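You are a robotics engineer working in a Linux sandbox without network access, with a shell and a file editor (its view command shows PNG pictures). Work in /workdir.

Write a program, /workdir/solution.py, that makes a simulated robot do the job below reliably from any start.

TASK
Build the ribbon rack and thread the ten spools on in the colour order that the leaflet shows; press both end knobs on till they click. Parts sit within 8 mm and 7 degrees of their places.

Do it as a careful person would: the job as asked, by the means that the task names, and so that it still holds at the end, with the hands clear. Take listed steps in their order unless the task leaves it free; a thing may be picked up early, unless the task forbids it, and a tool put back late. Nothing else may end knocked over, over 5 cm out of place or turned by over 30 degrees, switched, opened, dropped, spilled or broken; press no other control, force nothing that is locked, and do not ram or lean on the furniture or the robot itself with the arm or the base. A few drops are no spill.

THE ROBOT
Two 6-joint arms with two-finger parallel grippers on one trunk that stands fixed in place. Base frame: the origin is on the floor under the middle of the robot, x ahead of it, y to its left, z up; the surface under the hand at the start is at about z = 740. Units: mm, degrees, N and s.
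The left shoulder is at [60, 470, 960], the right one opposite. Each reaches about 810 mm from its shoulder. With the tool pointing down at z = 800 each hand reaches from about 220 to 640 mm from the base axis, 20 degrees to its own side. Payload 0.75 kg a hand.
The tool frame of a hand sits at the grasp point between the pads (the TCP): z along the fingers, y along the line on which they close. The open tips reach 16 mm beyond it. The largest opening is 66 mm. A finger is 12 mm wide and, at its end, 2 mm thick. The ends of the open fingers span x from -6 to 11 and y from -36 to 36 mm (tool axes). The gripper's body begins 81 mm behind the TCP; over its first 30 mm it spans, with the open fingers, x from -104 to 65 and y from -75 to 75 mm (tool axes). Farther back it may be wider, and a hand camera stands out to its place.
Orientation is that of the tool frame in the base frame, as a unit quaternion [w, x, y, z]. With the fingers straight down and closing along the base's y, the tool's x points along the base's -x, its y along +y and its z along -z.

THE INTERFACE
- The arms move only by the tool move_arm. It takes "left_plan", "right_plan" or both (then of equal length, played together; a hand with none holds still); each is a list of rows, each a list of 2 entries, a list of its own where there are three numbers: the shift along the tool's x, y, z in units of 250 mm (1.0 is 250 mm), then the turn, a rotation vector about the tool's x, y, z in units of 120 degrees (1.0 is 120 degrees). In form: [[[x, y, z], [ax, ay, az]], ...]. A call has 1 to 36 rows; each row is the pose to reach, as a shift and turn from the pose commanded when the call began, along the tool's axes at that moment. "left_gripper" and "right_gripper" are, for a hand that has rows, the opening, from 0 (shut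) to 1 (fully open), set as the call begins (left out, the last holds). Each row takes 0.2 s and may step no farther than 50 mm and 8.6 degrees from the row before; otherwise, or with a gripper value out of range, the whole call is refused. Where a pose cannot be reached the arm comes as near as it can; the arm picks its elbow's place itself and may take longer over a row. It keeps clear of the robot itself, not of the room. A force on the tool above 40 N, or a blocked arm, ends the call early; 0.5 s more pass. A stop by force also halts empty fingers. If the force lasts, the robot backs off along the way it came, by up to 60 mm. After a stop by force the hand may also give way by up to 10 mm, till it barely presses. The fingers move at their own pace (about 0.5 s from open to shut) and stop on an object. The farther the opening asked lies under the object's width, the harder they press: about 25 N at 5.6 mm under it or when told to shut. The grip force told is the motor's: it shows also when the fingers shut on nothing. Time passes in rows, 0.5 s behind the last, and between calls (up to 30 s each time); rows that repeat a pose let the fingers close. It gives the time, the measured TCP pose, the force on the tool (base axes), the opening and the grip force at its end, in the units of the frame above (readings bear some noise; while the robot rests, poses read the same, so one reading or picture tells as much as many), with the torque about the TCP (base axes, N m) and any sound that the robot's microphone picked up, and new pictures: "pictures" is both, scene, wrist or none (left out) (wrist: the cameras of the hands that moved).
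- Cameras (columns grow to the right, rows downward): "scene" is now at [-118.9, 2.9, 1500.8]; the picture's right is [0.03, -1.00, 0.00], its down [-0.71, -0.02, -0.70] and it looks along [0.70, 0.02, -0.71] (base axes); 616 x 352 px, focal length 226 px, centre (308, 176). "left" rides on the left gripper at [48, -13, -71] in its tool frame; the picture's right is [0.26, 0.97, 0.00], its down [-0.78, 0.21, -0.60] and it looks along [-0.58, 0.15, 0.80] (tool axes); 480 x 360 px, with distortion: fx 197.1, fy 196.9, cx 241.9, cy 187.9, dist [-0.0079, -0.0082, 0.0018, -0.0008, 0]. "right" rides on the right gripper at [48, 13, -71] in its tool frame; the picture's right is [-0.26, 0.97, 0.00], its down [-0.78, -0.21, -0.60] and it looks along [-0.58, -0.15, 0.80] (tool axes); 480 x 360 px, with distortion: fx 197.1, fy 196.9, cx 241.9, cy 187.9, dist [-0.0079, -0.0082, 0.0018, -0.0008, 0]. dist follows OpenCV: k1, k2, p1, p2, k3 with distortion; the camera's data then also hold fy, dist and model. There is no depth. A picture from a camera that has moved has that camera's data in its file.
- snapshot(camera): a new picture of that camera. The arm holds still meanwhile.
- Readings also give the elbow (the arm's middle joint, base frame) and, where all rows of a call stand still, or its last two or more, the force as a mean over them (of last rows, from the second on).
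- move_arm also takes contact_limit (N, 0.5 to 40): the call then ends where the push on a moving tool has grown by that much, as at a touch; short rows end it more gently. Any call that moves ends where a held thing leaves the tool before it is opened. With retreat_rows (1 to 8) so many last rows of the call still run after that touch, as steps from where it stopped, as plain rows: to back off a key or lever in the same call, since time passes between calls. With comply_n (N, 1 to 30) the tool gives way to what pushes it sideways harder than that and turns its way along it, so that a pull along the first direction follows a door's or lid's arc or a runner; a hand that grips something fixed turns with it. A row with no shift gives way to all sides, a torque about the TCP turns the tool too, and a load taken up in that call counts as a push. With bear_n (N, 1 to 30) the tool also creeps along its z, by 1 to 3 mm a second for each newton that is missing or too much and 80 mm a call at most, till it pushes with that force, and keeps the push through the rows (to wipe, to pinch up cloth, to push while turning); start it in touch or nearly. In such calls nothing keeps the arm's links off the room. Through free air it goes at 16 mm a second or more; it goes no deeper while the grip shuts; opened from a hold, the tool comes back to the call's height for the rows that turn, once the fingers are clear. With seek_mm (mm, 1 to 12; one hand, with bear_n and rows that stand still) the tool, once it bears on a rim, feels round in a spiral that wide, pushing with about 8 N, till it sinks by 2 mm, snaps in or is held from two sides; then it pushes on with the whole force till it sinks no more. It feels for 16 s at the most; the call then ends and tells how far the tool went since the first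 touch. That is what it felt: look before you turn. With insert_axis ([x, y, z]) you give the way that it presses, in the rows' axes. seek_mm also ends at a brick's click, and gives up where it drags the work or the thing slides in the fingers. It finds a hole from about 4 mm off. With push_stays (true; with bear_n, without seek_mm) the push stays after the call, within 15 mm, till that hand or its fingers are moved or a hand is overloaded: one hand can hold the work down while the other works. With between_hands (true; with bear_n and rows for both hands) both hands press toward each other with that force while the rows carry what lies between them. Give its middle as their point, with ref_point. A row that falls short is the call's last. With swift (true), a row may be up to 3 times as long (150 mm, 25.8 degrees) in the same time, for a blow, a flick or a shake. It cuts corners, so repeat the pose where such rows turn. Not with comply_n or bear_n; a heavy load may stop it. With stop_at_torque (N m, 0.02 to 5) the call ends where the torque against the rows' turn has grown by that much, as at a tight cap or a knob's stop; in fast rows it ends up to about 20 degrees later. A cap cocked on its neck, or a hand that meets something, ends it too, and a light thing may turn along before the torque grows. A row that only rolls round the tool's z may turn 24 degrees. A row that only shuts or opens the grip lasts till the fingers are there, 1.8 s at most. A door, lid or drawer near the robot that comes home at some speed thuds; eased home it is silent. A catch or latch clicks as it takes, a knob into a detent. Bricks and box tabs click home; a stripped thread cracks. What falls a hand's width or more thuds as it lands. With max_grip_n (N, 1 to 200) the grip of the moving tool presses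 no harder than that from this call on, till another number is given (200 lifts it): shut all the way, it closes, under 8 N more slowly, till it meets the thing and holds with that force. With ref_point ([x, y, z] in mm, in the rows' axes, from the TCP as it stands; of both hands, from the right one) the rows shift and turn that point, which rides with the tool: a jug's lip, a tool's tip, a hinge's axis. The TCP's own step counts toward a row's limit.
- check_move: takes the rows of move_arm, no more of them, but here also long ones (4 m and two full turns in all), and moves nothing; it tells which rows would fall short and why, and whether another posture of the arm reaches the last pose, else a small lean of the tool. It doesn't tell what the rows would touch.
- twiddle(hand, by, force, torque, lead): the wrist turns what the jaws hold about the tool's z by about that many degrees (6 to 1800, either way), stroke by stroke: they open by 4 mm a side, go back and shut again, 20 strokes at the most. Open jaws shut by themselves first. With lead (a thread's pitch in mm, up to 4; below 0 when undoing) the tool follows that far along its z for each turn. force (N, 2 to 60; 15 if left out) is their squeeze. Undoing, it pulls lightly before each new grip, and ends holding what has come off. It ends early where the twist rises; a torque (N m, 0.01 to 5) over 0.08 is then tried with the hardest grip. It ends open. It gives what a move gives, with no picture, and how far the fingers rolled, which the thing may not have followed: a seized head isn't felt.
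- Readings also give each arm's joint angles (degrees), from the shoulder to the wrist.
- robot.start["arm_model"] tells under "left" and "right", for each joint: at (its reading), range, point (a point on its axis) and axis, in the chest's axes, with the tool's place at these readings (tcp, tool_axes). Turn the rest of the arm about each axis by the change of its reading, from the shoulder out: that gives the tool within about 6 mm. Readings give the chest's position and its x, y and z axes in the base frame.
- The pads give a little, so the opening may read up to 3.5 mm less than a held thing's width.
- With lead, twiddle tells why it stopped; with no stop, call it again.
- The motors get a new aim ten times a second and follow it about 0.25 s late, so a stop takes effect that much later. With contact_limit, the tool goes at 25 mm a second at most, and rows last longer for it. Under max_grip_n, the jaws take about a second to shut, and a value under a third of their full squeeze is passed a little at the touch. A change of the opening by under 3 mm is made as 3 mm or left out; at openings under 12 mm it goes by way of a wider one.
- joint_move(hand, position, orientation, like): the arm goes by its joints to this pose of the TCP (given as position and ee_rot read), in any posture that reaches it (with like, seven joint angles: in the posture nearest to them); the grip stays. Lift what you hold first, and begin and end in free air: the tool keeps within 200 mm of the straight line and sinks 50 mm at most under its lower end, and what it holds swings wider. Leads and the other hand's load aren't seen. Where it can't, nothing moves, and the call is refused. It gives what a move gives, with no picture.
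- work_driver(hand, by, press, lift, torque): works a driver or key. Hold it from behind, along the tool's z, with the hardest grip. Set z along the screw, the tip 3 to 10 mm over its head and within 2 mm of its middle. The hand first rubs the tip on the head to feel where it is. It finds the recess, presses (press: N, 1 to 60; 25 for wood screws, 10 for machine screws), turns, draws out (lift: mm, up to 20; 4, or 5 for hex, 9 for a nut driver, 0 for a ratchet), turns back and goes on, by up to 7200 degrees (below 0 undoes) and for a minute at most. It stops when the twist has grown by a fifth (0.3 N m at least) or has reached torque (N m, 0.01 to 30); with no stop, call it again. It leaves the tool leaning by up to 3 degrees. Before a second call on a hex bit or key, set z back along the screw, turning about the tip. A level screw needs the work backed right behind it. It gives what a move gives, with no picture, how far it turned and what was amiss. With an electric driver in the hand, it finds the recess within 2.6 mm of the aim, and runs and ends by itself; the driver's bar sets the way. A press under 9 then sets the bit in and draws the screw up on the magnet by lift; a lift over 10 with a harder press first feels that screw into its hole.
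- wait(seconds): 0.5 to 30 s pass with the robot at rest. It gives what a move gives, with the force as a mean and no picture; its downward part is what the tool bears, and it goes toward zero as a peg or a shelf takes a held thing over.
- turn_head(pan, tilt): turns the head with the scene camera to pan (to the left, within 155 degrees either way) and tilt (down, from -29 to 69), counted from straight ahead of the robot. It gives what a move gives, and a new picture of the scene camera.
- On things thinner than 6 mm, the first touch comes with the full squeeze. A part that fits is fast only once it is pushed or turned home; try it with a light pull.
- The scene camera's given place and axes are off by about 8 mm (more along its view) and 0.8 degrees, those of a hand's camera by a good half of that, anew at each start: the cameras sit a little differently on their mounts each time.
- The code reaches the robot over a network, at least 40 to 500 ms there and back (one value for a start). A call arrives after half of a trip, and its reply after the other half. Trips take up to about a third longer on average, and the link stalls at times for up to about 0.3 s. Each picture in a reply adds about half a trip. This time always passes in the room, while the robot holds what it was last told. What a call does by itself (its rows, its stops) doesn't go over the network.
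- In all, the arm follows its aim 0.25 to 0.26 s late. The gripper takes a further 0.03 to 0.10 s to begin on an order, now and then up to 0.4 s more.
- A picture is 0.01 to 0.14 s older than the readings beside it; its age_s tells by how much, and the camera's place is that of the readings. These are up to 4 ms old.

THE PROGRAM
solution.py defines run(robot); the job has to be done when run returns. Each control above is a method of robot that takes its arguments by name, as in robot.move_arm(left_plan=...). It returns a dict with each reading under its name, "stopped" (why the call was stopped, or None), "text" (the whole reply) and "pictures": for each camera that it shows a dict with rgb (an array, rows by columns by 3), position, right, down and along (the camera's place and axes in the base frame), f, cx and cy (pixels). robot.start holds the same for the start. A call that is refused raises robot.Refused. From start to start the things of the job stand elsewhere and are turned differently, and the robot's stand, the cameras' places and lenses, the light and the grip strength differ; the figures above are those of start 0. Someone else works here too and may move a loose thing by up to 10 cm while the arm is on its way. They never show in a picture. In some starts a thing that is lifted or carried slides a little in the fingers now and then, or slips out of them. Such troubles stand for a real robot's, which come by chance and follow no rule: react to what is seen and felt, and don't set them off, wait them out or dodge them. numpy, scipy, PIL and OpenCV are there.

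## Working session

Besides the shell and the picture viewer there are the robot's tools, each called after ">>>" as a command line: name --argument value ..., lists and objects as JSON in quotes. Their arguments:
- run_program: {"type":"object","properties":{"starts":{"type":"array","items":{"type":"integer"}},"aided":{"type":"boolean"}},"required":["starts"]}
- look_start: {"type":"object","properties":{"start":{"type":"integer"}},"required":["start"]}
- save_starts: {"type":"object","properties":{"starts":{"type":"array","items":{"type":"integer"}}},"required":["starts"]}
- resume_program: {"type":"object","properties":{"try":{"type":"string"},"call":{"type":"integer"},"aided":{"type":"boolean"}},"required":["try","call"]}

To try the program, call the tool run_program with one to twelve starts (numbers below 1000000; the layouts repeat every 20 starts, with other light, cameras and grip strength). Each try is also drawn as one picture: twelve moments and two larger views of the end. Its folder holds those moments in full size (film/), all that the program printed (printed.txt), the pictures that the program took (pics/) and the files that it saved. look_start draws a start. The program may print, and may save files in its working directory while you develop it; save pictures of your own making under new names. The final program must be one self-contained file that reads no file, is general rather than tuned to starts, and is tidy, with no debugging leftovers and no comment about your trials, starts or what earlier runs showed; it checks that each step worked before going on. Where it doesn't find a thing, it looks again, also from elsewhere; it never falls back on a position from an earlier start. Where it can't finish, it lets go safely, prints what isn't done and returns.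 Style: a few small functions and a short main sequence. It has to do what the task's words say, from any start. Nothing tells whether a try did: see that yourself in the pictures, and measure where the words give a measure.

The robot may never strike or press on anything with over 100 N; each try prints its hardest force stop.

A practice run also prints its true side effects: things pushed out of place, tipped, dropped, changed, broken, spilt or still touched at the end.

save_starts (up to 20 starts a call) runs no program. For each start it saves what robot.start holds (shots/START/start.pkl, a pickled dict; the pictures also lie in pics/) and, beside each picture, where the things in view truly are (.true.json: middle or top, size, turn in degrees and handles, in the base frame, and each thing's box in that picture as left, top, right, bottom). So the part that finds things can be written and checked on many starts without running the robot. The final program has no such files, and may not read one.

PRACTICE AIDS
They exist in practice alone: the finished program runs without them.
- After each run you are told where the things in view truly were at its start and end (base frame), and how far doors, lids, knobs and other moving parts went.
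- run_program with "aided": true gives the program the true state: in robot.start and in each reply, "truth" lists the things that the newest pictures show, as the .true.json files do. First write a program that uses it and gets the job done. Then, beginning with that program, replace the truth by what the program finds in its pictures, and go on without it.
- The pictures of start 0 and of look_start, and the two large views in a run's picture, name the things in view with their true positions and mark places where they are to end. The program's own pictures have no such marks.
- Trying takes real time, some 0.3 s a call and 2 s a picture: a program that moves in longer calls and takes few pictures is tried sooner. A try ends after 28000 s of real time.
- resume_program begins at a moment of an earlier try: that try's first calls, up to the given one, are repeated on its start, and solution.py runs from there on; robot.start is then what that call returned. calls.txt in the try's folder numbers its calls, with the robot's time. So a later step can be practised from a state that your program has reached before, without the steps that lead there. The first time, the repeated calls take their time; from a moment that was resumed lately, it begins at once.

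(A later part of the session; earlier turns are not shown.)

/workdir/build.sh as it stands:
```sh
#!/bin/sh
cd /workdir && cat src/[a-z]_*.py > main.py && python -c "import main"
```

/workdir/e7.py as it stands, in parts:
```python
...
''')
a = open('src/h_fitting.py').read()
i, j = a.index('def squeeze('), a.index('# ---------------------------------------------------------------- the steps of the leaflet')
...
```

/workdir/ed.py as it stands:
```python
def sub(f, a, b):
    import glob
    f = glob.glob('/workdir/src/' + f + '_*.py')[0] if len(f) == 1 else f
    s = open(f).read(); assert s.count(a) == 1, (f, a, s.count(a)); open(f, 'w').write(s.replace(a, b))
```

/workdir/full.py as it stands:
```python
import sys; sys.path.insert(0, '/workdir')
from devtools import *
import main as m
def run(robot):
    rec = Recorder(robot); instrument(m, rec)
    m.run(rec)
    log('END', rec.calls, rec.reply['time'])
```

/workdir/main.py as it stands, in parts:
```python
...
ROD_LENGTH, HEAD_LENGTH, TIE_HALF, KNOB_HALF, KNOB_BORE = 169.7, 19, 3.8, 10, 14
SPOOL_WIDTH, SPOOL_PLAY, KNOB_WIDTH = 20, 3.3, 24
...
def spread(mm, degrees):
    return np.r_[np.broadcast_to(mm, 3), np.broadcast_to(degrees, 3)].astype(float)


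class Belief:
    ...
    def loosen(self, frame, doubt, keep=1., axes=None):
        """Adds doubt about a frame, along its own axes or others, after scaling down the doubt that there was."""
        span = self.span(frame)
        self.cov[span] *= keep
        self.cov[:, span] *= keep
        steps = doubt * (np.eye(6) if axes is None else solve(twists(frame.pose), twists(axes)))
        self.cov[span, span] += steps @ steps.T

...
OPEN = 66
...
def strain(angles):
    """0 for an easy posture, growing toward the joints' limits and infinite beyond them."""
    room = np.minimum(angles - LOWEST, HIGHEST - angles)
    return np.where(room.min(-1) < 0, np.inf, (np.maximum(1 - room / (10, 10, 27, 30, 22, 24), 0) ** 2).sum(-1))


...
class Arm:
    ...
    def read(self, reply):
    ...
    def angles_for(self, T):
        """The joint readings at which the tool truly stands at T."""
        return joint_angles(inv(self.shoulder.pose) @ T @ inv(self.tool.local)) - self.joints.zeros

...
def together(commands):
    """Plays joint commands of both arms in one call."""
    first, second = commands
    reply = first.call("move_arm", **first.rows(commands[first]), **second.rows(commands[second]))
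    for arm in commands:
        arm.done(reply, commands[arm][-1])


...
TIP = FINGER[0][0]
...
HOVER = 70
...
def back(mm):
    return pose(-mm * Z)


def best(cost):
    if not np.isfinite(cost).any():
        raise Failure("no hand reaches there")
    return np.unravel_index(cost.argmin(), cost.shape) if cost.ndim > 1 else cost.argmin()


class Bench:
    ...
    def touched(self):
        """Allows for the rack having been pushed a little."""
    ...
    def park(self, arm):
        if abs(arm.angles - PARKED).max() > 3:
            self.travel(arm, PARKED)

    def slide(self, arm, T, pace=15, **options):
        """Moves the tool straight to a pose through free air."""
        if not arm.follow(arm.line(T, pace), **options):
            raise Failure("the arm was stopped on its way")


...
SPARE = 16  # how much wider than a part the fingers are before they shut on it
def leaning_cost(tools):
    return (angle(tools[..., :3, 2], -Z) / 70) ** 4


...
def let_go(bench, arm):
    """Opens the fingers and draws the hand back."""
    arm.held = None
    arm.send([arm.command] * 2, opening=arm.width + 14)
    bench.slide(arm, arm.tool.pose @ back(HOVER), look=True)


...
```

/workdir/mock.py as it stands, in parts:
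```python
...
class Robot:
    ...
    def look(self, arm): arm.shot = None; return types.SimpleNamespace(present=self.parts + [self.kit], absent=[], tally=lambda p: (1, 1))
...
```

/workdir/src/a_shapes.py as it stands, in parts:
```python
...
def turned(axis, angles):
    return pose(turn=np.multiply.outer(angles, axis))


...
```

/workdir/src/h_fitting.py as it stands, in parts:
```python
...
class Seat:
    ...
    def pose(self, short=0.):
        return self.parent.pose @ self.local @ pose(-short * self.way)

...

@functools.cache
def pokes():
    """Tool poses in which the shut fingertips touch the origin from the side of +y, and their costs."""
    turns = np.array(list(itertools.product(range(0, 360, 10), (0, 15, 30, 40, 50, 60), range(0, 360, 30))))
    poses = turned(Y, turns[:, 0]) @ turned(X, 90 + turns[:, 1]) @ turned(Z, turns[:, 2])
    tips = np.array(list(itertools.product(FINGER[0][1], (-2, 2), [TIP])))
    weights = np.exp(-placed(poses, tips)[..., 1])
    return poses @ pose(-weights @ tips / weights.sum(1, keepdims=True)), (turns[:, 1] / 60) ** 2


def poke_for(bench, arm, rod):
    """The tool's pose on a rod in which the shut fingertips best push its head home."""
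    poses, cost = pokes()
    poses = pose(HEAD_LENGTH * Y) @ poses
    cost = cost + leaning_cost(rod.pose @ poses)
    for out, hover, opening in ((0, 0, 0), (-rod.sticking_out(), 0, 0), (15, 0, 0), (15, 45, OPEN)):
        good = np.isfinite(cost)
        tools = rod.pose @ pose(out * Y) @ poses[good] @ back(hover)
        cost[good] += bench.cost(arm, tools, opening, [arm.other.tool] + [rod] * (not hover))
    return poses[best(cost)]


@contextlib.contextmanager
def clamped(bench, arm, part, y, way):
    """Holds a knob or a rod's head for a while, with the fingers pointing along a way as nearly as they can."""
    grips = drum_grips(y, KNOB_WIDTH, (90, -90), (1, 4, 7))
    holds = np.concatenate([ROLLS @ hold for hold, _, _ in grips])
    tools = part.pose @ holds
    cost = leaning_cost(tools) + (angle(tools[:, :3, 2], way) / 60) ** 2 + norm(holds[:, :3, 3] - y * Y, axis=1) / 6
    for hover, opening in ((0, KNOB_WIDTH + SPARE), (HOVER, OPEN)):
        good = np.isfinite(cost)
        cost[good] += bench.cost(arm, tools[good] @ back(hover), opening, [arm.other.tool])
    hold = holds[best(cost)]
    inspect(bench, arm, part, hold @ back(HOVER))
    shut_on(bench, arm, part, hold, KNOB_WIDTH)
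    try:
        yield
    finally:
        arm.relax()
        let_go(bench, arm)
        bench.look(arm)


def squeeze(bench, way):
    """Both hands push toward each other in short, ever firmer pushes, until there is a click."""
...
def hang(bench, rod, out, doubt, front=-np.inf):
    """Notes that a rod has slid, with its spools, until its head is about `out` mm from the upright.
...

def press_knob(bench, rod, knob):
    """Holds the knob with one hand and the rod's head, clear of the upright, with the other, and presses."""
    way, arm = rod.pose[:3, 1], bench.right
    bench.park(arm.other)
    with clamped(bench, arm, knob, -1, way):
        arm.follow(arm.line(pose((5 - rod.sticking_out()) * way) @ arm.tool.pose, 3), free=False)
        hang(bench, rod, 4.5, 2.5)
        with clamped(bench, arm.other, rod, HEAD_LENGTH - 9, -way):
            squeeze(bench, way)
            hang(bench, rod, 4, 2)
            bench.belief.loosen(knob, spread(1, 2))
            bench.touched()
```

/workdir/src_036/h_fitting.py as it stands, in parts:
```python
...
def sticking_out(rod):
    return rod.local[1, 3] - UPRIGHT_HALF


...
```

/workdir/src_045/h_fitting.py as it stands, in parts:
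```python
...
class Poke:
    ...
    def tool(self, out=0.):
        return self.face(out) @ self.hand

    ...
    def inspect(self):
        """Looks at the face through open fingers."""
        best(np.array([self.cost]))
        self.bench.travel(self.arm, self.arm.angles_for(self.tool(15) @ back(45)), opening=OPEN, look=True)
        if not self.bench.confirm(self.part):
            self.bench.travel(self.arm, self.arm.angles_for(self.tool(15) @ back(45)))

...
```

```bash
cd /workdir && python - <<'E'
from ed import sub
s = open('src/h_fitting.py').read()
a = s.index('@contextlib.contextmanager'); b = s.index('    inspect(bench, arm, part, hold @ back(HOVER))')
s = s[:a] + '''@functools.cache
def clamps():
    """Tool poses in which the fingers hold a knob whose end is at the origin and faces +y, and their costs."""
    turns = np.array(list(itertools.product(range(0, 360, 5), range(0, 61, 5), (90, 270), (0, 3, 6))))
    poses = turned(Y, turns[:, 0]) @ turned(X, 90 + turns[:, 1]) @ turned(Z, turns[:, 2])
    shallow = turns[:, 3:]
    return pose((shallow / 2 - 9) * Y) @ poses @ back(TIP - 7 + shallow), (turns[:, 1] / 60) ** 2 + turns[:, 3] / 6


@contextlib.contextmanager
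def clamped(bench, arm, part, end):
    """Holds a knob, or a rod by its head, for a while. `end` is the pose of its outer face on the part."""
    holds, cost = clamps()
    tools = part.pose @ end @ holds
    cost = cost + leaning_cost(tools)
    for hover, opening in ((0, KNOB_WIDTH + SPARE), (HOVER / 2, OPEN), (HOVER, OPEN)):
        good = cost < np.sort(cost + strain(arm.angles_for(tools @ back(hover))))[500]
        cost[~good] = np.inf
        cost[good] += bench.cost(arm, tools[good] @ back(hover), opening, [arm.other.tool])
    hold = end @ holds[best(cost)]
''' + s[b:]
a = s.index('def press_knob')
s = s[:a] + '''def press_knob(bench, rod, knob):
    """Holds the knob with one hand and the rod's head with the other, and presses them together."""
    bench.park(bench.left)
    with clamped(bench, bench.right, knob, pose(-KNOB_HALF * Y, 180 * Z)):
        hang(bench, rod, rod.sticking_out(), 2)
        with clamped(bench, bench.left, rod, pose(HEAD_LENGTH * Y)):
            squeeze(bench, rod.pose[:3, 1])
            hang(bench, rod, 2, 2)
            bench.belief.loosen(knob, spread(1, 2))
            bench.touched()
'''
s = s.replace('''    cost = cost + leaning_cost(tools)
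    for hover, opening in ((0, KNOB_WIDTH + SPARE), (HOVER / 2, OPEN), (HOVER, OPEN)):
        good = cost < np.sort(cost + strain(arm.angles_for(tools @ back(hover))))[500]
        cost[~good] = np.inf
        cost[good] += bench.cost(arm, tools[good] @ back(hover), opening, [arm.other.tool])
    hold = end @ holds[best(cost)]
''', '''    cost = cost + leaning_cost(tools)
    few = np.argsort(cost + sum(strain(arm.angles_for(tools @ back(mm))) for mm in (0, HOVER)))[:600]
    stations = (0, KNOB_WIDTH + SPARE), (HOVER / 2, OPEN), (HOVER, OPEN)
    cost = cost[few] + sum(bench.cost(arm, tools[few] @ back(mm), opening, [arm.other.tool]) for mm, opening in stations)
    hold = end @ holds[few[best(cost)]]
''')
open('src/h_fitting.py', 'w').write(s)
E
./build.sh && export OMP_NUM_THREADS=1 && (python mock.py 5,9,5:55:104,5:58:108 14 > m1.txt 2>&1 & python mock.py 6,15,1,14 14 > m2.txt 2>&1; wait; cat m1.txt m2.txt | grep -v "last check\|calls" | cut -c1-260)
```

```text
5 far knob L:w24,z[0.0.3-1.] st0.7 clampR z[ 0.5  0.8 -0.3] at[ -7. -16.   5.] strain1.7 q[68. 47.] clampL z[-0.  -0.7 -0.7] at[ 0. 16.  6.] strain0.0 q[45. 77.] (8s)
5 near knob L:w24,z[-0.0.3-1.] st0.2 clampR z[ 0.2  0.7 -0.7] at[ -2. -11.   8.] strain0.0 q[60. 47.] clampL z[-0.  -0.7 -0.7] at[ 0. 16.  6.] strain0.0 q[ 32. 103.] (10s)
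9 far knob L:w24,z[-0.-0.3-1.] stinf R:w24,z[-0.10.7-0.7] st1.5 clampR z[ 0.4  0.8 -0.5] at[ -4. -12.   6.] strain0.3 q[64. 47.] clampL z[-0.  -0.7 -0.7] at[ 0. 16.  6.] strain0.0 q[59. 49.] (11s)
9 near knob L:w24,z[-0.-0.3-1.] st0.6 clampR z[ 0.1  0.8 -0.6] at[ -1. -12.   8.] strain0.0 q[57. 56.] clampL z[ 0.  -0.7 -0.7] at[ 0. 16.  6.] strain0.0 q[42. 83.] (8s)
shift [55, 104]
5 far knob L:w24,z[0.0.3-1.] st0.7 FAILURE no hand reaches there __enter__ clamped
shift [58, 108]
5 far knob L:w24,z[0.0.3-1.] st0.7 FAILURE no hand reaches there __enter__ clamped
6 far knob L:w24,z[0.0.3-1.] st0.7 clampR z[ 0.5  0.8 -0.3] at[ -7. -16.   5.] strain1.7 q[68. 46.] clampL z[-0.  -0.7 -0.7] at[ 0. 16.  6.] strain0.0 q[45. 77.] (7s)
6 near knob L:w24,z[-0.0.3-1.] st0.2 clampR z[ 0.2  0.7 -0.7] at[ -2. -11.   8.] strain0.0 q[60. 47.] clampL z[ 0.  -0.7 -0.7] at[ 0. 16.  6.] strain0.0 q[ 32. 102.] (10s)
15 far knob L:w24,z[0.0.3-1.] st0.4 clampR z[ 0.2  0.8 -0.5] at[ -2. -12.   6.] strain0.6 q[66. 43.] clampL z[-0.  -0.7 -0.7] at[ 0. 16.  6.] strain0.0 q[37. 93.] (10s)
15 near knob L:w24,z[-0.0.3-1.] st0.3 clampR z[-0.   0.8 -0.6] at[ -0. -12.   8.] strain0.0 q[57. 57.] clampL z[ 0.  -0.7 -0.7] at[ 0. 16.  6.] strain0.0 q[ 25. 115.] (10s)
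1 far knob R:w24,z[-0.0.5-0.9] st0.1 clampR z[-0.   0.8 -0.6] at[ -0. -12.   8.] strain0.0 q[47. 77.] clampL z[-0.  -0.7 -0.7] at[ 0. 16.  6.] strain0.0 q[45. 75.] (8s)
1 near knob L:w24,z[-0.-0.3-1.] st1.6 clampR z[ 0.   0.8 -0.6] at[ -0. -12.   8.] strain0.0 q[ 35. 101.] clampL z[ 0.  -0.7 -0.7] at[ 0. 16.  6.] strain0.0 q[34. 98.] (9s)
14 far knob L:w24,z[0.-0.3-1.] stinf R:w24,z[-0.10.7-0.7] st1.0 clampR z[ 0.3  0.7 -0.6] at[ -4. -11.   8.] strain0.0 q[59. 52.] clampL z[ 0.1 -0.7 -0.7] at[-1. 16.  6.] strain0.0 q[59. 48.] (12s)
14 near knob L:w24,z[-0.-0.3-1.] st1.7 clampR z[ 0.   0.8 -0.6] at[ -0. -12.   8.] strain0.0 q[53. 64.] clampL z[-0.  -0.7 -0.7] at[ 0. 16.  6.] strain0.0 q[44. 78.] (8s)
```

```bash
cd /workdir && python - <<'E'
from ed import sub
sub('d', '(100, 68.5, 150,', '(100, 69.5, 150,')
sub('h', '''    tools = part.pose @ end @ holds
    cost = cost + leaning_cost(tools)
    few = np.argsort(cost + sum(strain(arm.angles_for(tools @ back(mm))) for mm in (0, HOVER)))[:600]
    stations = (0, KNOB_WIDTH + SPARE), (HOVER / 2, OPEN), (HOVER, OPEN)
    cost = cost[few] + sum(bench.cost(arm, tools[few] @ back(mm), opening, [arm.other.tool]) for mm, opening in stations)
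    hold = end @ holds[few[best(cost)]]
    inspect(bench, arm, part, hold @ back(HOVER))
''', '''    tools, hover = part.pose @ end @ holds, 40
    stations = (tools, KNOB_WIDTH + SPARE), (tools @ back(hover), OPEN)
    cost = cost + leaning_cost(tools)
    few = np.argsort(cost + sum(strain(arm.angles_for(T)) for T, _ in stations))[:600]
    cost = cost[few] + sum(bench.cost(arm, T[few], opening, [arm.other.tool]) for T, opening in stations)
    hold = end @ holds[few[best(cost)]]
    inspect(bench, arm, part, hold @ back(hover))
''')
sub('h', '''        let_go(bench, arm)
        bench.look(arm)
''', '''        let_go(bench, arm, hover)
        bench.look(arm)
''')
sub('g', 'def let_go(bench, arm):', 'def let_go(bench, arm, hover=HOVER):')
sub('g', 'bench.slide(arm, arm.tool.pose @ back(HOVER), look=True)', 'bench.slide(arm, arm.tool.pose @ back(hover), look=True)')
E
./build.sh && export OMP_NUM_THREADS=1 && (python mock.py 5,5:53:104,5:55:106,5:57:108 14 > m1.txt 2>&1 & python mock.py 9,15,0,5:59:110 14 > m2.txt 2>&1; wait; cat m1.txt m2.txt | grep -v "last check\|calls" | cut -c1-260)
```

```text
5 far knob L:w24,z[0.0.3-1.] st0.7 clampR z[ 0.4  0.8 -0.4] at[ -6. -16.   6.] strain1.5 q[69. 41.] clampL z[-0.  -0.7 -0.7] at[ 0. 16.  6.] strain0.0 q[45. 77.] (8s)
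5 near knob L:w24,z[-0.0.3-1.] st0.2 clampR z[ 0.2  0.7 -0.7] at[ -2. -11.   8.] strain0.0 q[60. 47.] clampL z[-0.  -0.7 -0.7] at[ 0. 16.  6.] strain0.0 q[ 32. 103.] (9s)
shift [53, 104]
5 far knob L:w24,z[0.0.3-1.] st0.7 clampR z[ 0.7  0.6 -0.3] at[-11. -14.   4.] strain1.8 q[69. 47.] clampL z[ 0.  -0.7 -0.7] at[ 0. 16.  6.] strain0.0 q[45. 76.] (6s)
5 near knob L:w24,z[-0.0.3-1.] st0.2 clampR z[ 0.2  0.8 -0.6] at[ -2. -12.   7.] strain0.0 q[61. 48.] clampL z[ 0.  -0.7 -0.7] at[ 0. 16.  6.] strain0.0 q[ 32. 102.] (9s)
shift [55, 106]
5 far knob L:w24,z[0.0.3-1.] st0.7 FAILURE no hand reaches there __enter__ clamped
shift [57, 108]
5 far knob L:w24,z[0.0.3-1.] st0.7 FAILURE no hand reaches there __enter__ clamped
9 far knob L:w24,z[-0.-0.3-1.] stinf R:w24,z[-0.10.7-0.7] st1.4 clampR z[ 0.4  0.8 -0.5] at[ -4. -12.   6.] strain0.2 q[64. 47.] clampL z[-0.  -0.7 -0.7] at[ 0. 16.  6.] strain0.0 q[59. 49.] (12s)
9 near knob L:w24,z[-0.-0.3-1.] st0.6 clampR z[-0.   0.8 -0.6] at[ -0. -12.   8.] strain0.0 q[59. 51.] clampL z[ 0.  -0.7 -0.7] at[ 0. 16.  6.] strain0.0 q[42. 83.] (9s)
15 far knob L:w24,z[0.0.3-1.] st0.4 clampR z[ 0.2  0.8 -0.5] at[ -3. -12.   6.] strain0.3 q[64. 47.] clampL z[-0.  -0.7 -0.7] at[ 0. 16.  6.] strain0.0 q[37. 93.] (9s)
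15 near knob L:w24,z[-0.0.3-1.] st0.3 clampR z[-0.   0.8 -0.6] at[ -0. -12.   8.] strain0.0 q[57. 57.] clampL z[-0.  -0.7 -0.7] at[ 0. 16.  6.] strain0.0 q[ 25. 115.] (8s)
0 far knob L:w20,z[-0.30.-1.] stinf R:w24,z[0.31.-0.1] st0.2 clampR z[-0.   0.8 -0.6] at[ -0. -12.   8.] strain0.0 q[56. 57.] clampL z[-0.  -0.7 -0.7] at[ 0. 16.  6.] strain0.0 q[39. 87.] (16s)
0 near knob L:w24,z[0.-0.-1.] st0.6 clampR z[-0.   0.8 -0.6] at[ -0. -12.   8.] strain0.0 q[44. 84.] clampL z[ 0.  -0.7 -0.7] at[ 0. 16.  6.] strain0.0 q[ 28. 110.] (10s)
shift [59, 110]
5 far knob L:w24,z[0.0.3-1.] st0.7 FAILURE no hand reaches there __enter__ clamped
```

```bash
cd /workdir && cp full.py solution.py
```

```text
(no output)
```

>>> run_program --starts '[2005,2006,2009,2014]'

```text
start 2005: the program ran to its end; ended at 1563 s after 724 calls; force stops 0; side effects: none; picture: runs/047_start2005/film.png
truly, at the start (base frame, mm): white upright middle [530.0, 351.0, 797.0], turned -90.0 degrees; headed rod middle [392.0, 204.0, 767.0], turned 0.0 degrees; blue ribbon spool middle [521.0, -5.0, 772.0], turned 0.0 degrees; purple ribbon spool middle [438.0, -61.0, 772.0], turned 0.0 degrees; pink ribbon spool middle [604.0, -5.0, 772.0], turned 0.0 degrees; grey ribbon spool middle [438.0, 51.0, 772.0], turned 0.0 degrees; black ribbon spool middle [355.0, -5.0, 772.0], turned 0.0 degrees; headed rod middle [336.0, 204.0, 767.0], turned 0.0 degrees; red ribbon spool middle [604.0, -61.0, 772.0], turned 0.0 degrees; orange ribbon spool middle [355.0, 51.0, 772.0], turned 0.0 degrees; yellow ribbon spool middle [521.0, -61.0, 772.0], turned 0.0 degrees; green ribbon spool middle [355.0, -61.0, 772.0], turned 0.0 degrees; teal ribbon spool middle [438.0, -5.0, 772.0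], turned 0.0 degrees; white tie bar middle [530.0, 434.0, 765.0], turned -90.0 degrees; brown end knob middle [375.0, 430.0, 761.0], turned 0.0 degrees; brown end knob middle [375.0, 367.0, 761.0], turned 0.0 degrees
truly, at the end (base frame, mm): white upright middle [525.0, 255.0, 805.0], turned -90.0 degrees; blue ribbon spool middle [568.0, 221.0, 821.0], turned 8.0 degrees; purple ribbon spool middle [568.0, 201.0, 820.0], turned 8.0 degrees; pink ribbon spool middle [568.0, 181.0, 819.0], turned 172.0 degrees; grey ribbon spool middle [569.0, 161.0, 819.0], turned 9.0 degrees; black ribbon spool middle [569.0, 140.0, 818.0], turned 1.0 degrees; red ribbon spool middle [482.0, 219.0, 821.0], turned 2.0 degrees; orange ribbon spool middle [481.0, 199.0, 820.0], turned 8.0 degrees; yellow ribbon spool middle [481.0, 179.0, 819.0], turned 2.0 degrees; green ribbon spool middle [481.0, 159.0, 819.0], turned 172.0 degrees; teal ribbon spool middle [482.0, 139.0, 818.0], turned 8.0 degrees; white tie bar middle [525.0, 125.0, 819.0], turned 90.0 degrees; brown end knob middle [481.0, 110.0, 820.0], turned 3.0 degrees; brown end knob middle [569.0, 111.0, 820.0], turned 2.0 degrees; large thumb nut middle [360.0, 540.0, 757.0], turned -90.0 degrees; large thumb nut middle [360.0, 598.0, 757.0], turned -90.0 degrees
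Trouble: the near rod does not go in.
The rack is built.

start 2006: the program ran to its end; ended at 2120 s after 950 calls; force stops 0; side effects: none; picture: runs/047_start2006/film.png
truly, at the start (base frame, mm): white upright middle [530.0, 351.0, 797.0], turned -90.0 degrees; headed rod middle [392.0, 204.0, 767.0], turned 0.0 degrees; blue ribbon spool middle [521.0, -5.0, 772.0], turned 0.0 degrees; purple ribbon spool middle [438.0, -61.0, 772.0], turned 0.0 degrees; pink ribbon spool middle [604.0, -5.0, 772.0], turned 0.0 degrees; grey ribbon spool middle [438.0, 51.0, 772.0], turned 0.0 degrees; black ribbon spool middle [355.0, -5.0, 772.0], turned 0.0 degrees; headed rod middle [336.0, 204.0, 767.0], turned 0.0 degrees; red ribbon spool middle [604.0, -61.0, 772.0], turned 0.0 degrees; orange ribbon spool middle [355.0, 51.0, 772.0], turned 0.0 degrees; yellow ribbon spool middle [521.0, -61.0, 772.0], turned 0.0 degrees; green ribbon spool middle [355.0, -61.0, 772.0], turned 0.0 degrees; teal ribbon spool middle [438.0, -5.0, 772.0], turned 0.0 degrees; white tie bar middle [590.0, 435.0, 765.0], turned 124.0 degrees; brown end knob middle [375.0, 430.0, 761.0], turned 0.0 degrees; brown end knob middle [375.0, 367.0, 761.0], turned 0.0 degrees
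truly, at the end (base frame, mm): white upright middle [525.0, 256.0, 805.0], turned -90.0 degrees; blue ribbon spool middle [568.0, 225.0, 821.0], turned 9.0 degrees; purple ribbon spool middle [568.0, 205.0, 820.0], turned 9.0 degrees; pink ribbon spool middle [568.0, 185.0, 820.0], turned 173.0 degrees; grey ribbon spool middle [569.0, 165.0, 819.0], turned 2.0 degrees; black ribbon spool middle [569.0, 145.0, 818.0], turned 2.0 degrees; headed rod middle [483.0, 203.0, 823.0], turned 14.0 degrees; red ribbon spool middle [483.0, 212.0, 821.0], turned 2.0 degrees; orange ribbon spool middle [483.0, 192.0, 820.0], turned 5.0 degrees; yellow ribbon spool middle [483.0, 172.0, 819.0], turned 4.0 degrees; green ribbon spool middle [484.0, 152.0, 818.0], turned 10.0 degrees; teal ribbon spool middle [484.0, 132.0, 818.0], turned 10.0 degrees; white tie bar middle [526.0, 122.0, 819.0], turned 99.0 degrees; brown end knob middle [395.0, 14.0, 761.0], turned 29.0 degrees; brown end knob middle [569.0, 112.0, 820.0], turned 5.0 degrees; large thumb nut middle [360.0, 540.0, 757.0], turned -90.0 degrees
Trouble: the far knob did not click.
Trouble: the near knob missed the rod.
Trouble: the near knob is not where it should be.
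Trouble: the near knob missed the rod.
Trouble: the near knob missed the rod.
Trouble: the near knob missed the rod.
Trouble: the near knob missed the rod.
Trouble: the arm was stopped on its way.
Trouble: no hand reaches there.
Not done: near knob, last check.

start 2009: the program ran to its end; ended at 1655 s after 729 calls; force stops 0; side effects: none; picture: runs/047_start2009/film.png
truly, at the start (base frame, mm): white upright middle [580.0, 251.0, 797.0], turned -90.0 degrees; headed rod middle [442.0, 104.0, 767.0], turned 0.0 degrees; blue ribbon spool middle [571.0, -105.0, 772.0], turned 0.0 degrees; purple ribbon spool middle [488.0, -161.0, 772.0], turned 0.0 degrees; pink ribbon spool middle [654.0, -105.0, 772.0], turned 0.0 degrees; grey ribbon spool middle [488.0, -49.0, 772.0], turned 0.0 degrees; black ribbon spool middle [405.0, -105.0, 772.0], turned 0.0 degrees; headed rod middle [386.0, 104.0, 767.0], turned 0.0 degrees; red ribbon spool middle [654.0, -161.0, 772.0], turned 0.0 degrees; orange ribbon spool middle [405.0, -49.0, 772.0], turned 0.0 degrees; yellow ribbon spool middle [571.0, -161.0, 772.0], turned 0.0 degrees; green ribbon spool middle [405.0, -161.0, 772.0], turned 0.0 degrees; teal ribbon spool middle [488.0, -105.0, 772.0], turned 0.0 degrees; white tie bar middle [580.0, 334.0, 765.0], turned -90.0 degrees; brown end knob middle [425.0, 330.0, 761.0], turned 0.0 degrees; brown end knob middle [425.0, 267.0, 761.0], turned 0.0 degrees
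truly, at the end (base frame, mm): white upright middle [577.0, 157.0, 805.0], turned -90.0 degrees; blue ribbon spool middle [620.0, 121.0, 821.0], turned 2.0 degrees; purple ribbon spool middle [619.0, 101.0, 820.0], turned 0.0 degrees; pink ribbon spool middle [619.0, 81.0, 819.0], turned 4.0 degrees; grey ribbon spool middle [619.0, 61.0, 819.0], turned 1.0 degrees; black ribbon spool middle [619.0, 41.0, 818.0], turned 1.0 degrees; red ribbon spool middle [534.0, 121.0, 821.0], turned 8.0 degrees; orange ribbon spool middle [534.0, 101.0, 820.0], turned 4.0 degrees; yellow ribbon spool middle [533.0, 81.0, 819.0], turned 1.0 degrees; green ribbon spool middle [533.0, 61.0, 819.0], turned 4.0 degrees; teal ribbon spool middle [533.0, 41.0, 818.0], turned 2.0 degrees; white tie bar middle [576.0, 27.0, 819.0], turned -90.0 degrees; brown end knob middle [533.0, 12.0, 820.0], turned 2.0 degrees; brown end knob middle [619.0, 12.0, 820.0], turned -178.0 degrees; large thumb nut middle [410.0, 498.0, 757.0], turned -90.0 degrees; large thumb nut middle [410.0, 440.0, 757.0], turned -90.0 degrees
Trouble: the fingers missed the far knob.
The rack is built.

start 2014: the program ran to its end; ended at 1423 s after 701 calls; force stops 0; side effects: none; picture: runs/047_start2014/film.png
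truly, at the start (base frame, mm): white upright middle [580.0, 201.0, 797.0], turned -90.0 degrees; headed rod middle [442.0, 54.0, 767.0], turned 0.0 degrees; blue ribbon spool middle [571.0, -155.0, 772.0], turned 0.0 degrees; purple ribbon spool middle [488.0, -211.0, 772.0], turned 0.0 degrees; pink ribbon spool middle [654.0, -155.0, 772.0], turned 0.0 degrees; grey ribbon spool middle [488.0, -99.0, 772.0], turned 0.0 degrees; black ribbon spool middle [405.0, -155.0, 772.0], turned 0.0 degrees; headed rod middle [386.0, 54.0, 767.0], turned 0.0 degrees; red ribbon spool middle [654.0, -211.0, 772.0], turned 0.0 degrees; orange ribbon spool middle [405.0, -99.0, 772.0], turned 0.0 degrees; yellow ribbon spool middle [571.0, -211.0, 772.0], turned 0.0 degrees; green ribbon spool middle [405.0, -211.0, 772.0], turned 0.0 degrees; teal ribbon spool middle [488.0, -155.0, 772.0], turned 0.0 degrees; white tie bar middle [568.0, 337.0, 756.0], turned 93.0 degrees; brown end knob middle [425.0, 280.0, 761.0], turned 0.0 degrees; brown end knob middle [425.0, 217.0, 761.0], turned 0.0 degrees
truly, at the end (base frame, mm): white upright middle [576.0, 107.0, 805.0], turned -90.0 degrees; headed rod middle [619.0, 53.0, 823.0], turned 14.0 degrees; blue ribbon spool middle [619.0, 71.0, 821.0], turned 1.0 degrees; purple ribbon spool middle [619.0, 51.0, 820.0], turned 1.0 degrees; pink ribbon spool middle [619.0, 31.0, 819.0], turned 7.0 degrees; grey ribbon spool middle [619.0, 11.0, 819.0], turned 1.0 degrees; black ribbon spool middle [619.0, -9.0, 818.0], turned 1.0 degrees; headed rod middle [532.0, 53.0, 823.0], turned 14.0 degrees; red ribbon spool middle [533.0, 72.0, 821.0], turned 8.0 degrees; orange ribbon spool middle [532.0, 52.0, 820.0], turned 8.0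 degrees; yellow ribbon spool middle [532.0, 32.0, 819.0], turned 4.0 degrees; green ribbon spool middle [532.0, 12.0, 819.0], turned 7.0 degrees; teal ribbon spool middle [532.0, -8.0, 818.0], turned 1.0 degrees; white tie bar middle [575.0, -23.0, 819.0], turned -90.0 degrees; brown end knob middle [532.0, -38.0, 820.0], turned 1.0 degrees; brown end knob middle [618.0, -38.0, 820.0], turned 178.0 degrees
The rack is built.
```

```bash
cd /workdir; grep -n '^#####\|threaded_depth\|^!!\|^== feel\|^== witness\|^== put\|^== find\|^== hand\|^END\|squeeze\|push_home\|snap' runs/047_start2006/log.txt | sed -n '/fit_tie/,$p' | cut -c1-200
```

```text
850:##### fit_tie time 805.6
855:  [441-442] push_home 1.0
860:  [442-444] push_home 0.6
910:  [466-467] threaded_depth (np.float64(17.2), [np.float64(1.9), np.float64(4.7)], [np.float64(0.3), np.float64(7.0)])
915:##### fit_knob far rod time 879.1
920:  [470-472] push_home 0.9
957:== feel
977:  [497-498] threaded_depth (np.float64(9.8), [np.float64(5.1)], [np.float64(7.0)])
982:##### press_knob far rod far knob time 954.0
1014:  [515-522] squeeze False
1019:!! [528] FAILURE in fit_knob: the far knob did not click @ ['fit_knob']
1028:##### fit_knob far rod time 1035.3
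1032:##### press_knob far rod far knob time 1037.1
1067:  [561] move_arm {} stopped in row 6 (left hand): the arm was blocked; the commanded pose is now the measured one :: heard: snap | stopped in row 6 (left hand): the arm was blocked; the commanded
1070:  [555-562] squeeze True
1090:  [568-583] push_home 0.6
1092:##### fit_knob near rod time 1140.3
1097:  [583-584] push_home 0.9
1133:== feel
1150:!! [606] FAILURE in fit_knob: the near knob missed the rod @ ['fit_knob', 'thread', 'withdraw']
1161:##### fit_knob near rod time 1209.1
1163:== hand over near knob
1202:  [611-641] push_home 1.7
1203:== hand over near knob
1249:== feel
1266:  [673-674] threaded_depth (np.float64(10.2), [np.float64(4.4)], [np.float64(7.0)])
1274:!! [680] FAILURE in confirm: the near knob is not where it should be @ ['confirm']
1276:== find near knob
1293:##### fit_knob near rod time 1422.8
1309:  [689-704] push_home 0.3
1343:== feel
1351:== feel
1370:!! [730] FAILURE in fit_knob: the near knob missed the rod @ ['fit_knob', 'thread', 'withdraw']
1381:##### fit_knob near rod time 1539.4
1396:  [735-746] push_home 0.4
1417:== feel
1438:!! [763] FAILURE in fit_knob: the near knob missed the rod @ ['fit_knob', 'thread', 'withdraw']
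1441:== put down near knob
1446:##### fit_knob near rod time 1618.4
1466:  [770-789] push_home 0.6
1503:== feel
1509:== feel
1532:!! [819] FAILURE in fit_knob: the near knob missed the rod @ ['fit_knob', 'thread', 'withdraw']
1543:##### fit_knob near rod time 1745.0
1562:  [824-839] push_home 0.7
1583:== feel
1608:!! [858] FAILURE in fit_knob: the near knob missed the rod @ ['fit_knob', 'thread', 'withdraw']
1610:== put down near knob
1615:##### fit_knob near rod time 1835.5
1629:  [865-877] push_home 0.8
1635:!! [880] FAILURE in fit_knob: the arm was stopped on its way @ ['fit_knob', 'thread', 'enter', 'bring', 'pick', 'inspect', 'travel']
1644:##### fit_knob near rod time 1904.4
1656:  [886-897] push_home 0.7
1677:== hand over near knob
1701:== hand over near knob
1723:!! [941] FAILURE in fit_knob: no hand reaches there @ ['fit_knob', 'thread', 'enter', 'bring', 'best']
1725:== put down near knob
1730:END 950 2119.6
```

```bash
cd /workdir && for s in 2005 2009 2014; do echo "--- $s"; grep '^!!\|^== feel\|^== witness\|^== put\|^== find\|^== hand\|^END\|squeeze\|together\|snap\|shut_on.*\(knob\|rod\)' runs/047_start$s/log.txt | cut -c1-170; done
```

```text
--- 2005
== find upright
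== find tie bar
== feel
  [52-58] shut_on ('left', 'far rod', 9.2, array([ 0.26,  0.  , -0.97]))
  [103-108] shut_on ('left', 'near rod', 9.8, array([-0.,  0., -1.]))
== feel
== witness
== feel
== witness
== feel
== witness
!! [180] FAILURE in fit_rod: the near rod does not go in @ ['fit_rod', 'enter']
== feel
== witness
== feel
== feel
  [577-581] shut_on ('left', 'far knob', 22.6, array([-0.01,  0.24, -0.97]))
== feel
  [604-608] shut_on ('right', 'far knob', 22.9, array([ 0.37,  0.84, -0.39]))
  [609-613] shut_on ('left', 'far rod', 22.8, array([-0.01, -0.74, -0.67]))
  [614] together F [ 2.6  5.5 -0.3] at [-0.1  0.  -0.1] F [ 4.5 -0.6 -2.2] at [-0.4  0.5  0.8]
  [615] together F [ 8.2  5.3 -0.9] at [-0.1  0.  -0.3] F [ 2.5 -2.9  0.7] at [-0.6  0.6  1.7]
  [616] together F [-1.6  0.3 -0.2] at [-0.1 -0.7  0.1] F [-0.7 -0.5 -0.1] at [-1.   1.   2.2]
  [617] move_arm {} stopped in row 6 (left hand): the arm was blocked; the commanded pose is now the measured one :: heard: snap | stopped in row 6 (left hand): the arm w
  [617] together F [-0.6 -0.9 -0.5] at [-0.7 -4.6  2.8] F [ 2.3  2.1 -1.2] at [-2.6  4.7  6.1]
  [618] together F [-0.3 -1.9 -6.5] at [-0.6 -4.8  2.8] F [-2.9 -1.  -4.6] at [-2.3  4.5  6.2]
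  [613-618] squeeze True
  [653-658] shut_on ('left', 'near knob', 22.6, array([ 0.  ,  0.26, -0.97]))
  [679-689] shut_on ('right', 'near knob', 22.9, array([ 0.12,  0.81, -0.57]))
  [690-697] shut_on ('left', 'near rod', 22.6, array([-0.07, -0.69, -0.72]))
  [698] together F [ 2.   5.2 -1.9] at [-0.1 -1.1  0.3] F [ 0.9 -4.3 -3. ] at [-2.1  1.7  0.9]
  [699] move_arm {} None :: heard: snap
  [699] together F [ 5.8  3.7 -2.2] at [-0.2 -1.6  0.3] F [-0.8 -5.1 -1.7] at [-2.4  2.5  1.9]
  [700] together F [ 1.1 -1.3 -2. ] at [-0.3 -1.7  0.1] F [-0.1  1.5 -3.6] at [-2.1  2.6  2.7]
  [697-700] squeeze True
END 724 1562.7
--- 2009
== find upright
== find tie bar
== feel
== witness
== feel
  [66-76] shut_on ('left', 'far rod', 9.0, array([ 0.26,  0.01, -0.97]))
== feel
  [128-133] shut_on ('left', 'near rod', 8.7, array([-0.  ,  0.01, -1.  ]))
== feel
== witness
== feel
!! [551] FAILURE in shut_on: the fingers missed the far knob @ ['shut_on']
  [561-565] shut_on ('left', 'far knob', 20.1, array([ 0.26,  0.05, -0.96]))
== hand over far knob
  [569-573] shut_on ('right', 'far knob', 22.9, array([-0.21,  0.97, -0.13]))
  [600-604] shut_on ('right', 'far knob', 22.6, array([ 0.37,  0.78, -0.5 ]))
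  [605-610] shut_on ('left', 'far rod', 22.9, array([ 0.06, -0.74, -0.67]))
  [611] move_arm {} None :: heard: snap
  [611] together F [3.6 3.1 0. ] at [ 0. -0.  0.] F [ 9.7  1.2 -4.3] at [-0.8  1.1  1.6]
  [612] together F [-3.   0.7 -0.9] at [-0.1 -0.4  0. ] F [-5.6 -1.5  1. ] at [-0.6  1.2  1.4]
  [610-612] squeeze True
  [650-654] shut_on ('left', 'near knob', 22.6, array([ 0.  , -0.27, -0.96]))
== feel
  [679-684] shut_on ('right', 'near knob', 22.6, array([ 0.02,  0.78, -0.63]))
  [685-689] shut_on ('left', 'near rod', 22.6, array([-0.07, -0.68, -0.73]))
  [690] together F [-8.4  5.3 -2.7] at [-0.1 -0.8  1. ] F [ 1.1 -3.  -3.1] at [-0.8  0.  -2.4]
  [691] together F [ 9.3  1.6 -2.4] at [-0.2 -0.9  0.8] F [15.   4.6 -4.7] at [-0.7 -0.1 -2.3]
  [692] move_arm {} None :: heard: snap
  [692] together F [10.3  2.7  0.2] at [-0.1 -1.4  0.3] F [-0.7 -5.7 -2.3] at [-0.5  0.8 -0.6]
  [693] together F [ 7.  -2.4  0.4] at [-0.1 -1.7  0.2] F [ 4.2  3.2 -0.6] at [-0.2  0.4  0.1]
  [689-693] squeeze True
END 729 1655.0
--- 2014
== find upright
== find tie bar
  [39-48] shut_on ('left', 'far rod', 10.8, array([ 0.26, -0.01, -0.97]))
== feel
== witness
== feel
  [123-128] shut_on ('left', 'near rod', 10.8, array([ 0.,  0., -1.]))
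== hand over tie bar
  [510-515] shut_on ('left', 'far knob', 22.2, array([-0.  , -0.26, -0.97]))
== hand over far knob
  [518-522] shut_on ('right', 'far knob', 22.4, array([ 0.77,  0.23, -0.6 ]))
== feel
== witness
== feel
== feel
  [580-585] shut_on ('right', 'far knob', 22.6, array([ 0.28,  0.77, -0.58]))
  [586-593] shut_on ('left', 'far rod', 22.4, array([ 0.06, -0.75, -0.66]))
  [594] together F [-18.5  11.5   0.8] at [-0.4 -2.   0.4] F [ 3.8 -4.  -2.5] at [-2.4  1.  -0.9]
  [595] move_arm {} None :: heard: snap
  [595] together F [-2.8  4.4 -1.1] at [-0.6 -2.5 -0. ] F [-8.1 -9.1  0.9] at [-2.6  1.9  2. ]
  [596] together F [ 8.  -3.8  0. ] at [-0.2 -2.1 -0.4] F [-10.3  -4.7   1.9] at [-2.4  1.9  2.3]
  [593-596] squeeze True
  [631-635] shut_on ('left', 'near knob', 22.4, array([ 0.  , -0.26, -0.97]))
  [656-663] shut_on ('right', 'near knob', 23.0, array([ 0.02,  0.77, -0.64]))
  [664-673] shut_on ('left', 'near rod', 22.6, array([-0.07, -0.68, -0.73]))
  [674] together F [ 1.8  2.8 -2.1] at [ 0.  -0.3  0.1] F [-0.8 -4.4 -1.8] at [-0.7  0.5 -0.4]
  [675] move_arm {} None :: heard: snap
  [675] together F [ 5.1  1.  -4.2] at [ 0.  -0.2  0.2] F [ 0.7 -2.8 -1.7] at [-1.5  1.8  0.3]
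  [676] together F [ 0.9 -1.8 -3.2] at [-0.1  0.   0.3] F [ 1.8  0.5 -1. ] at [-1.7  1.8  0.4]
  [673-676] squeeze True
END 701 1422.5
```

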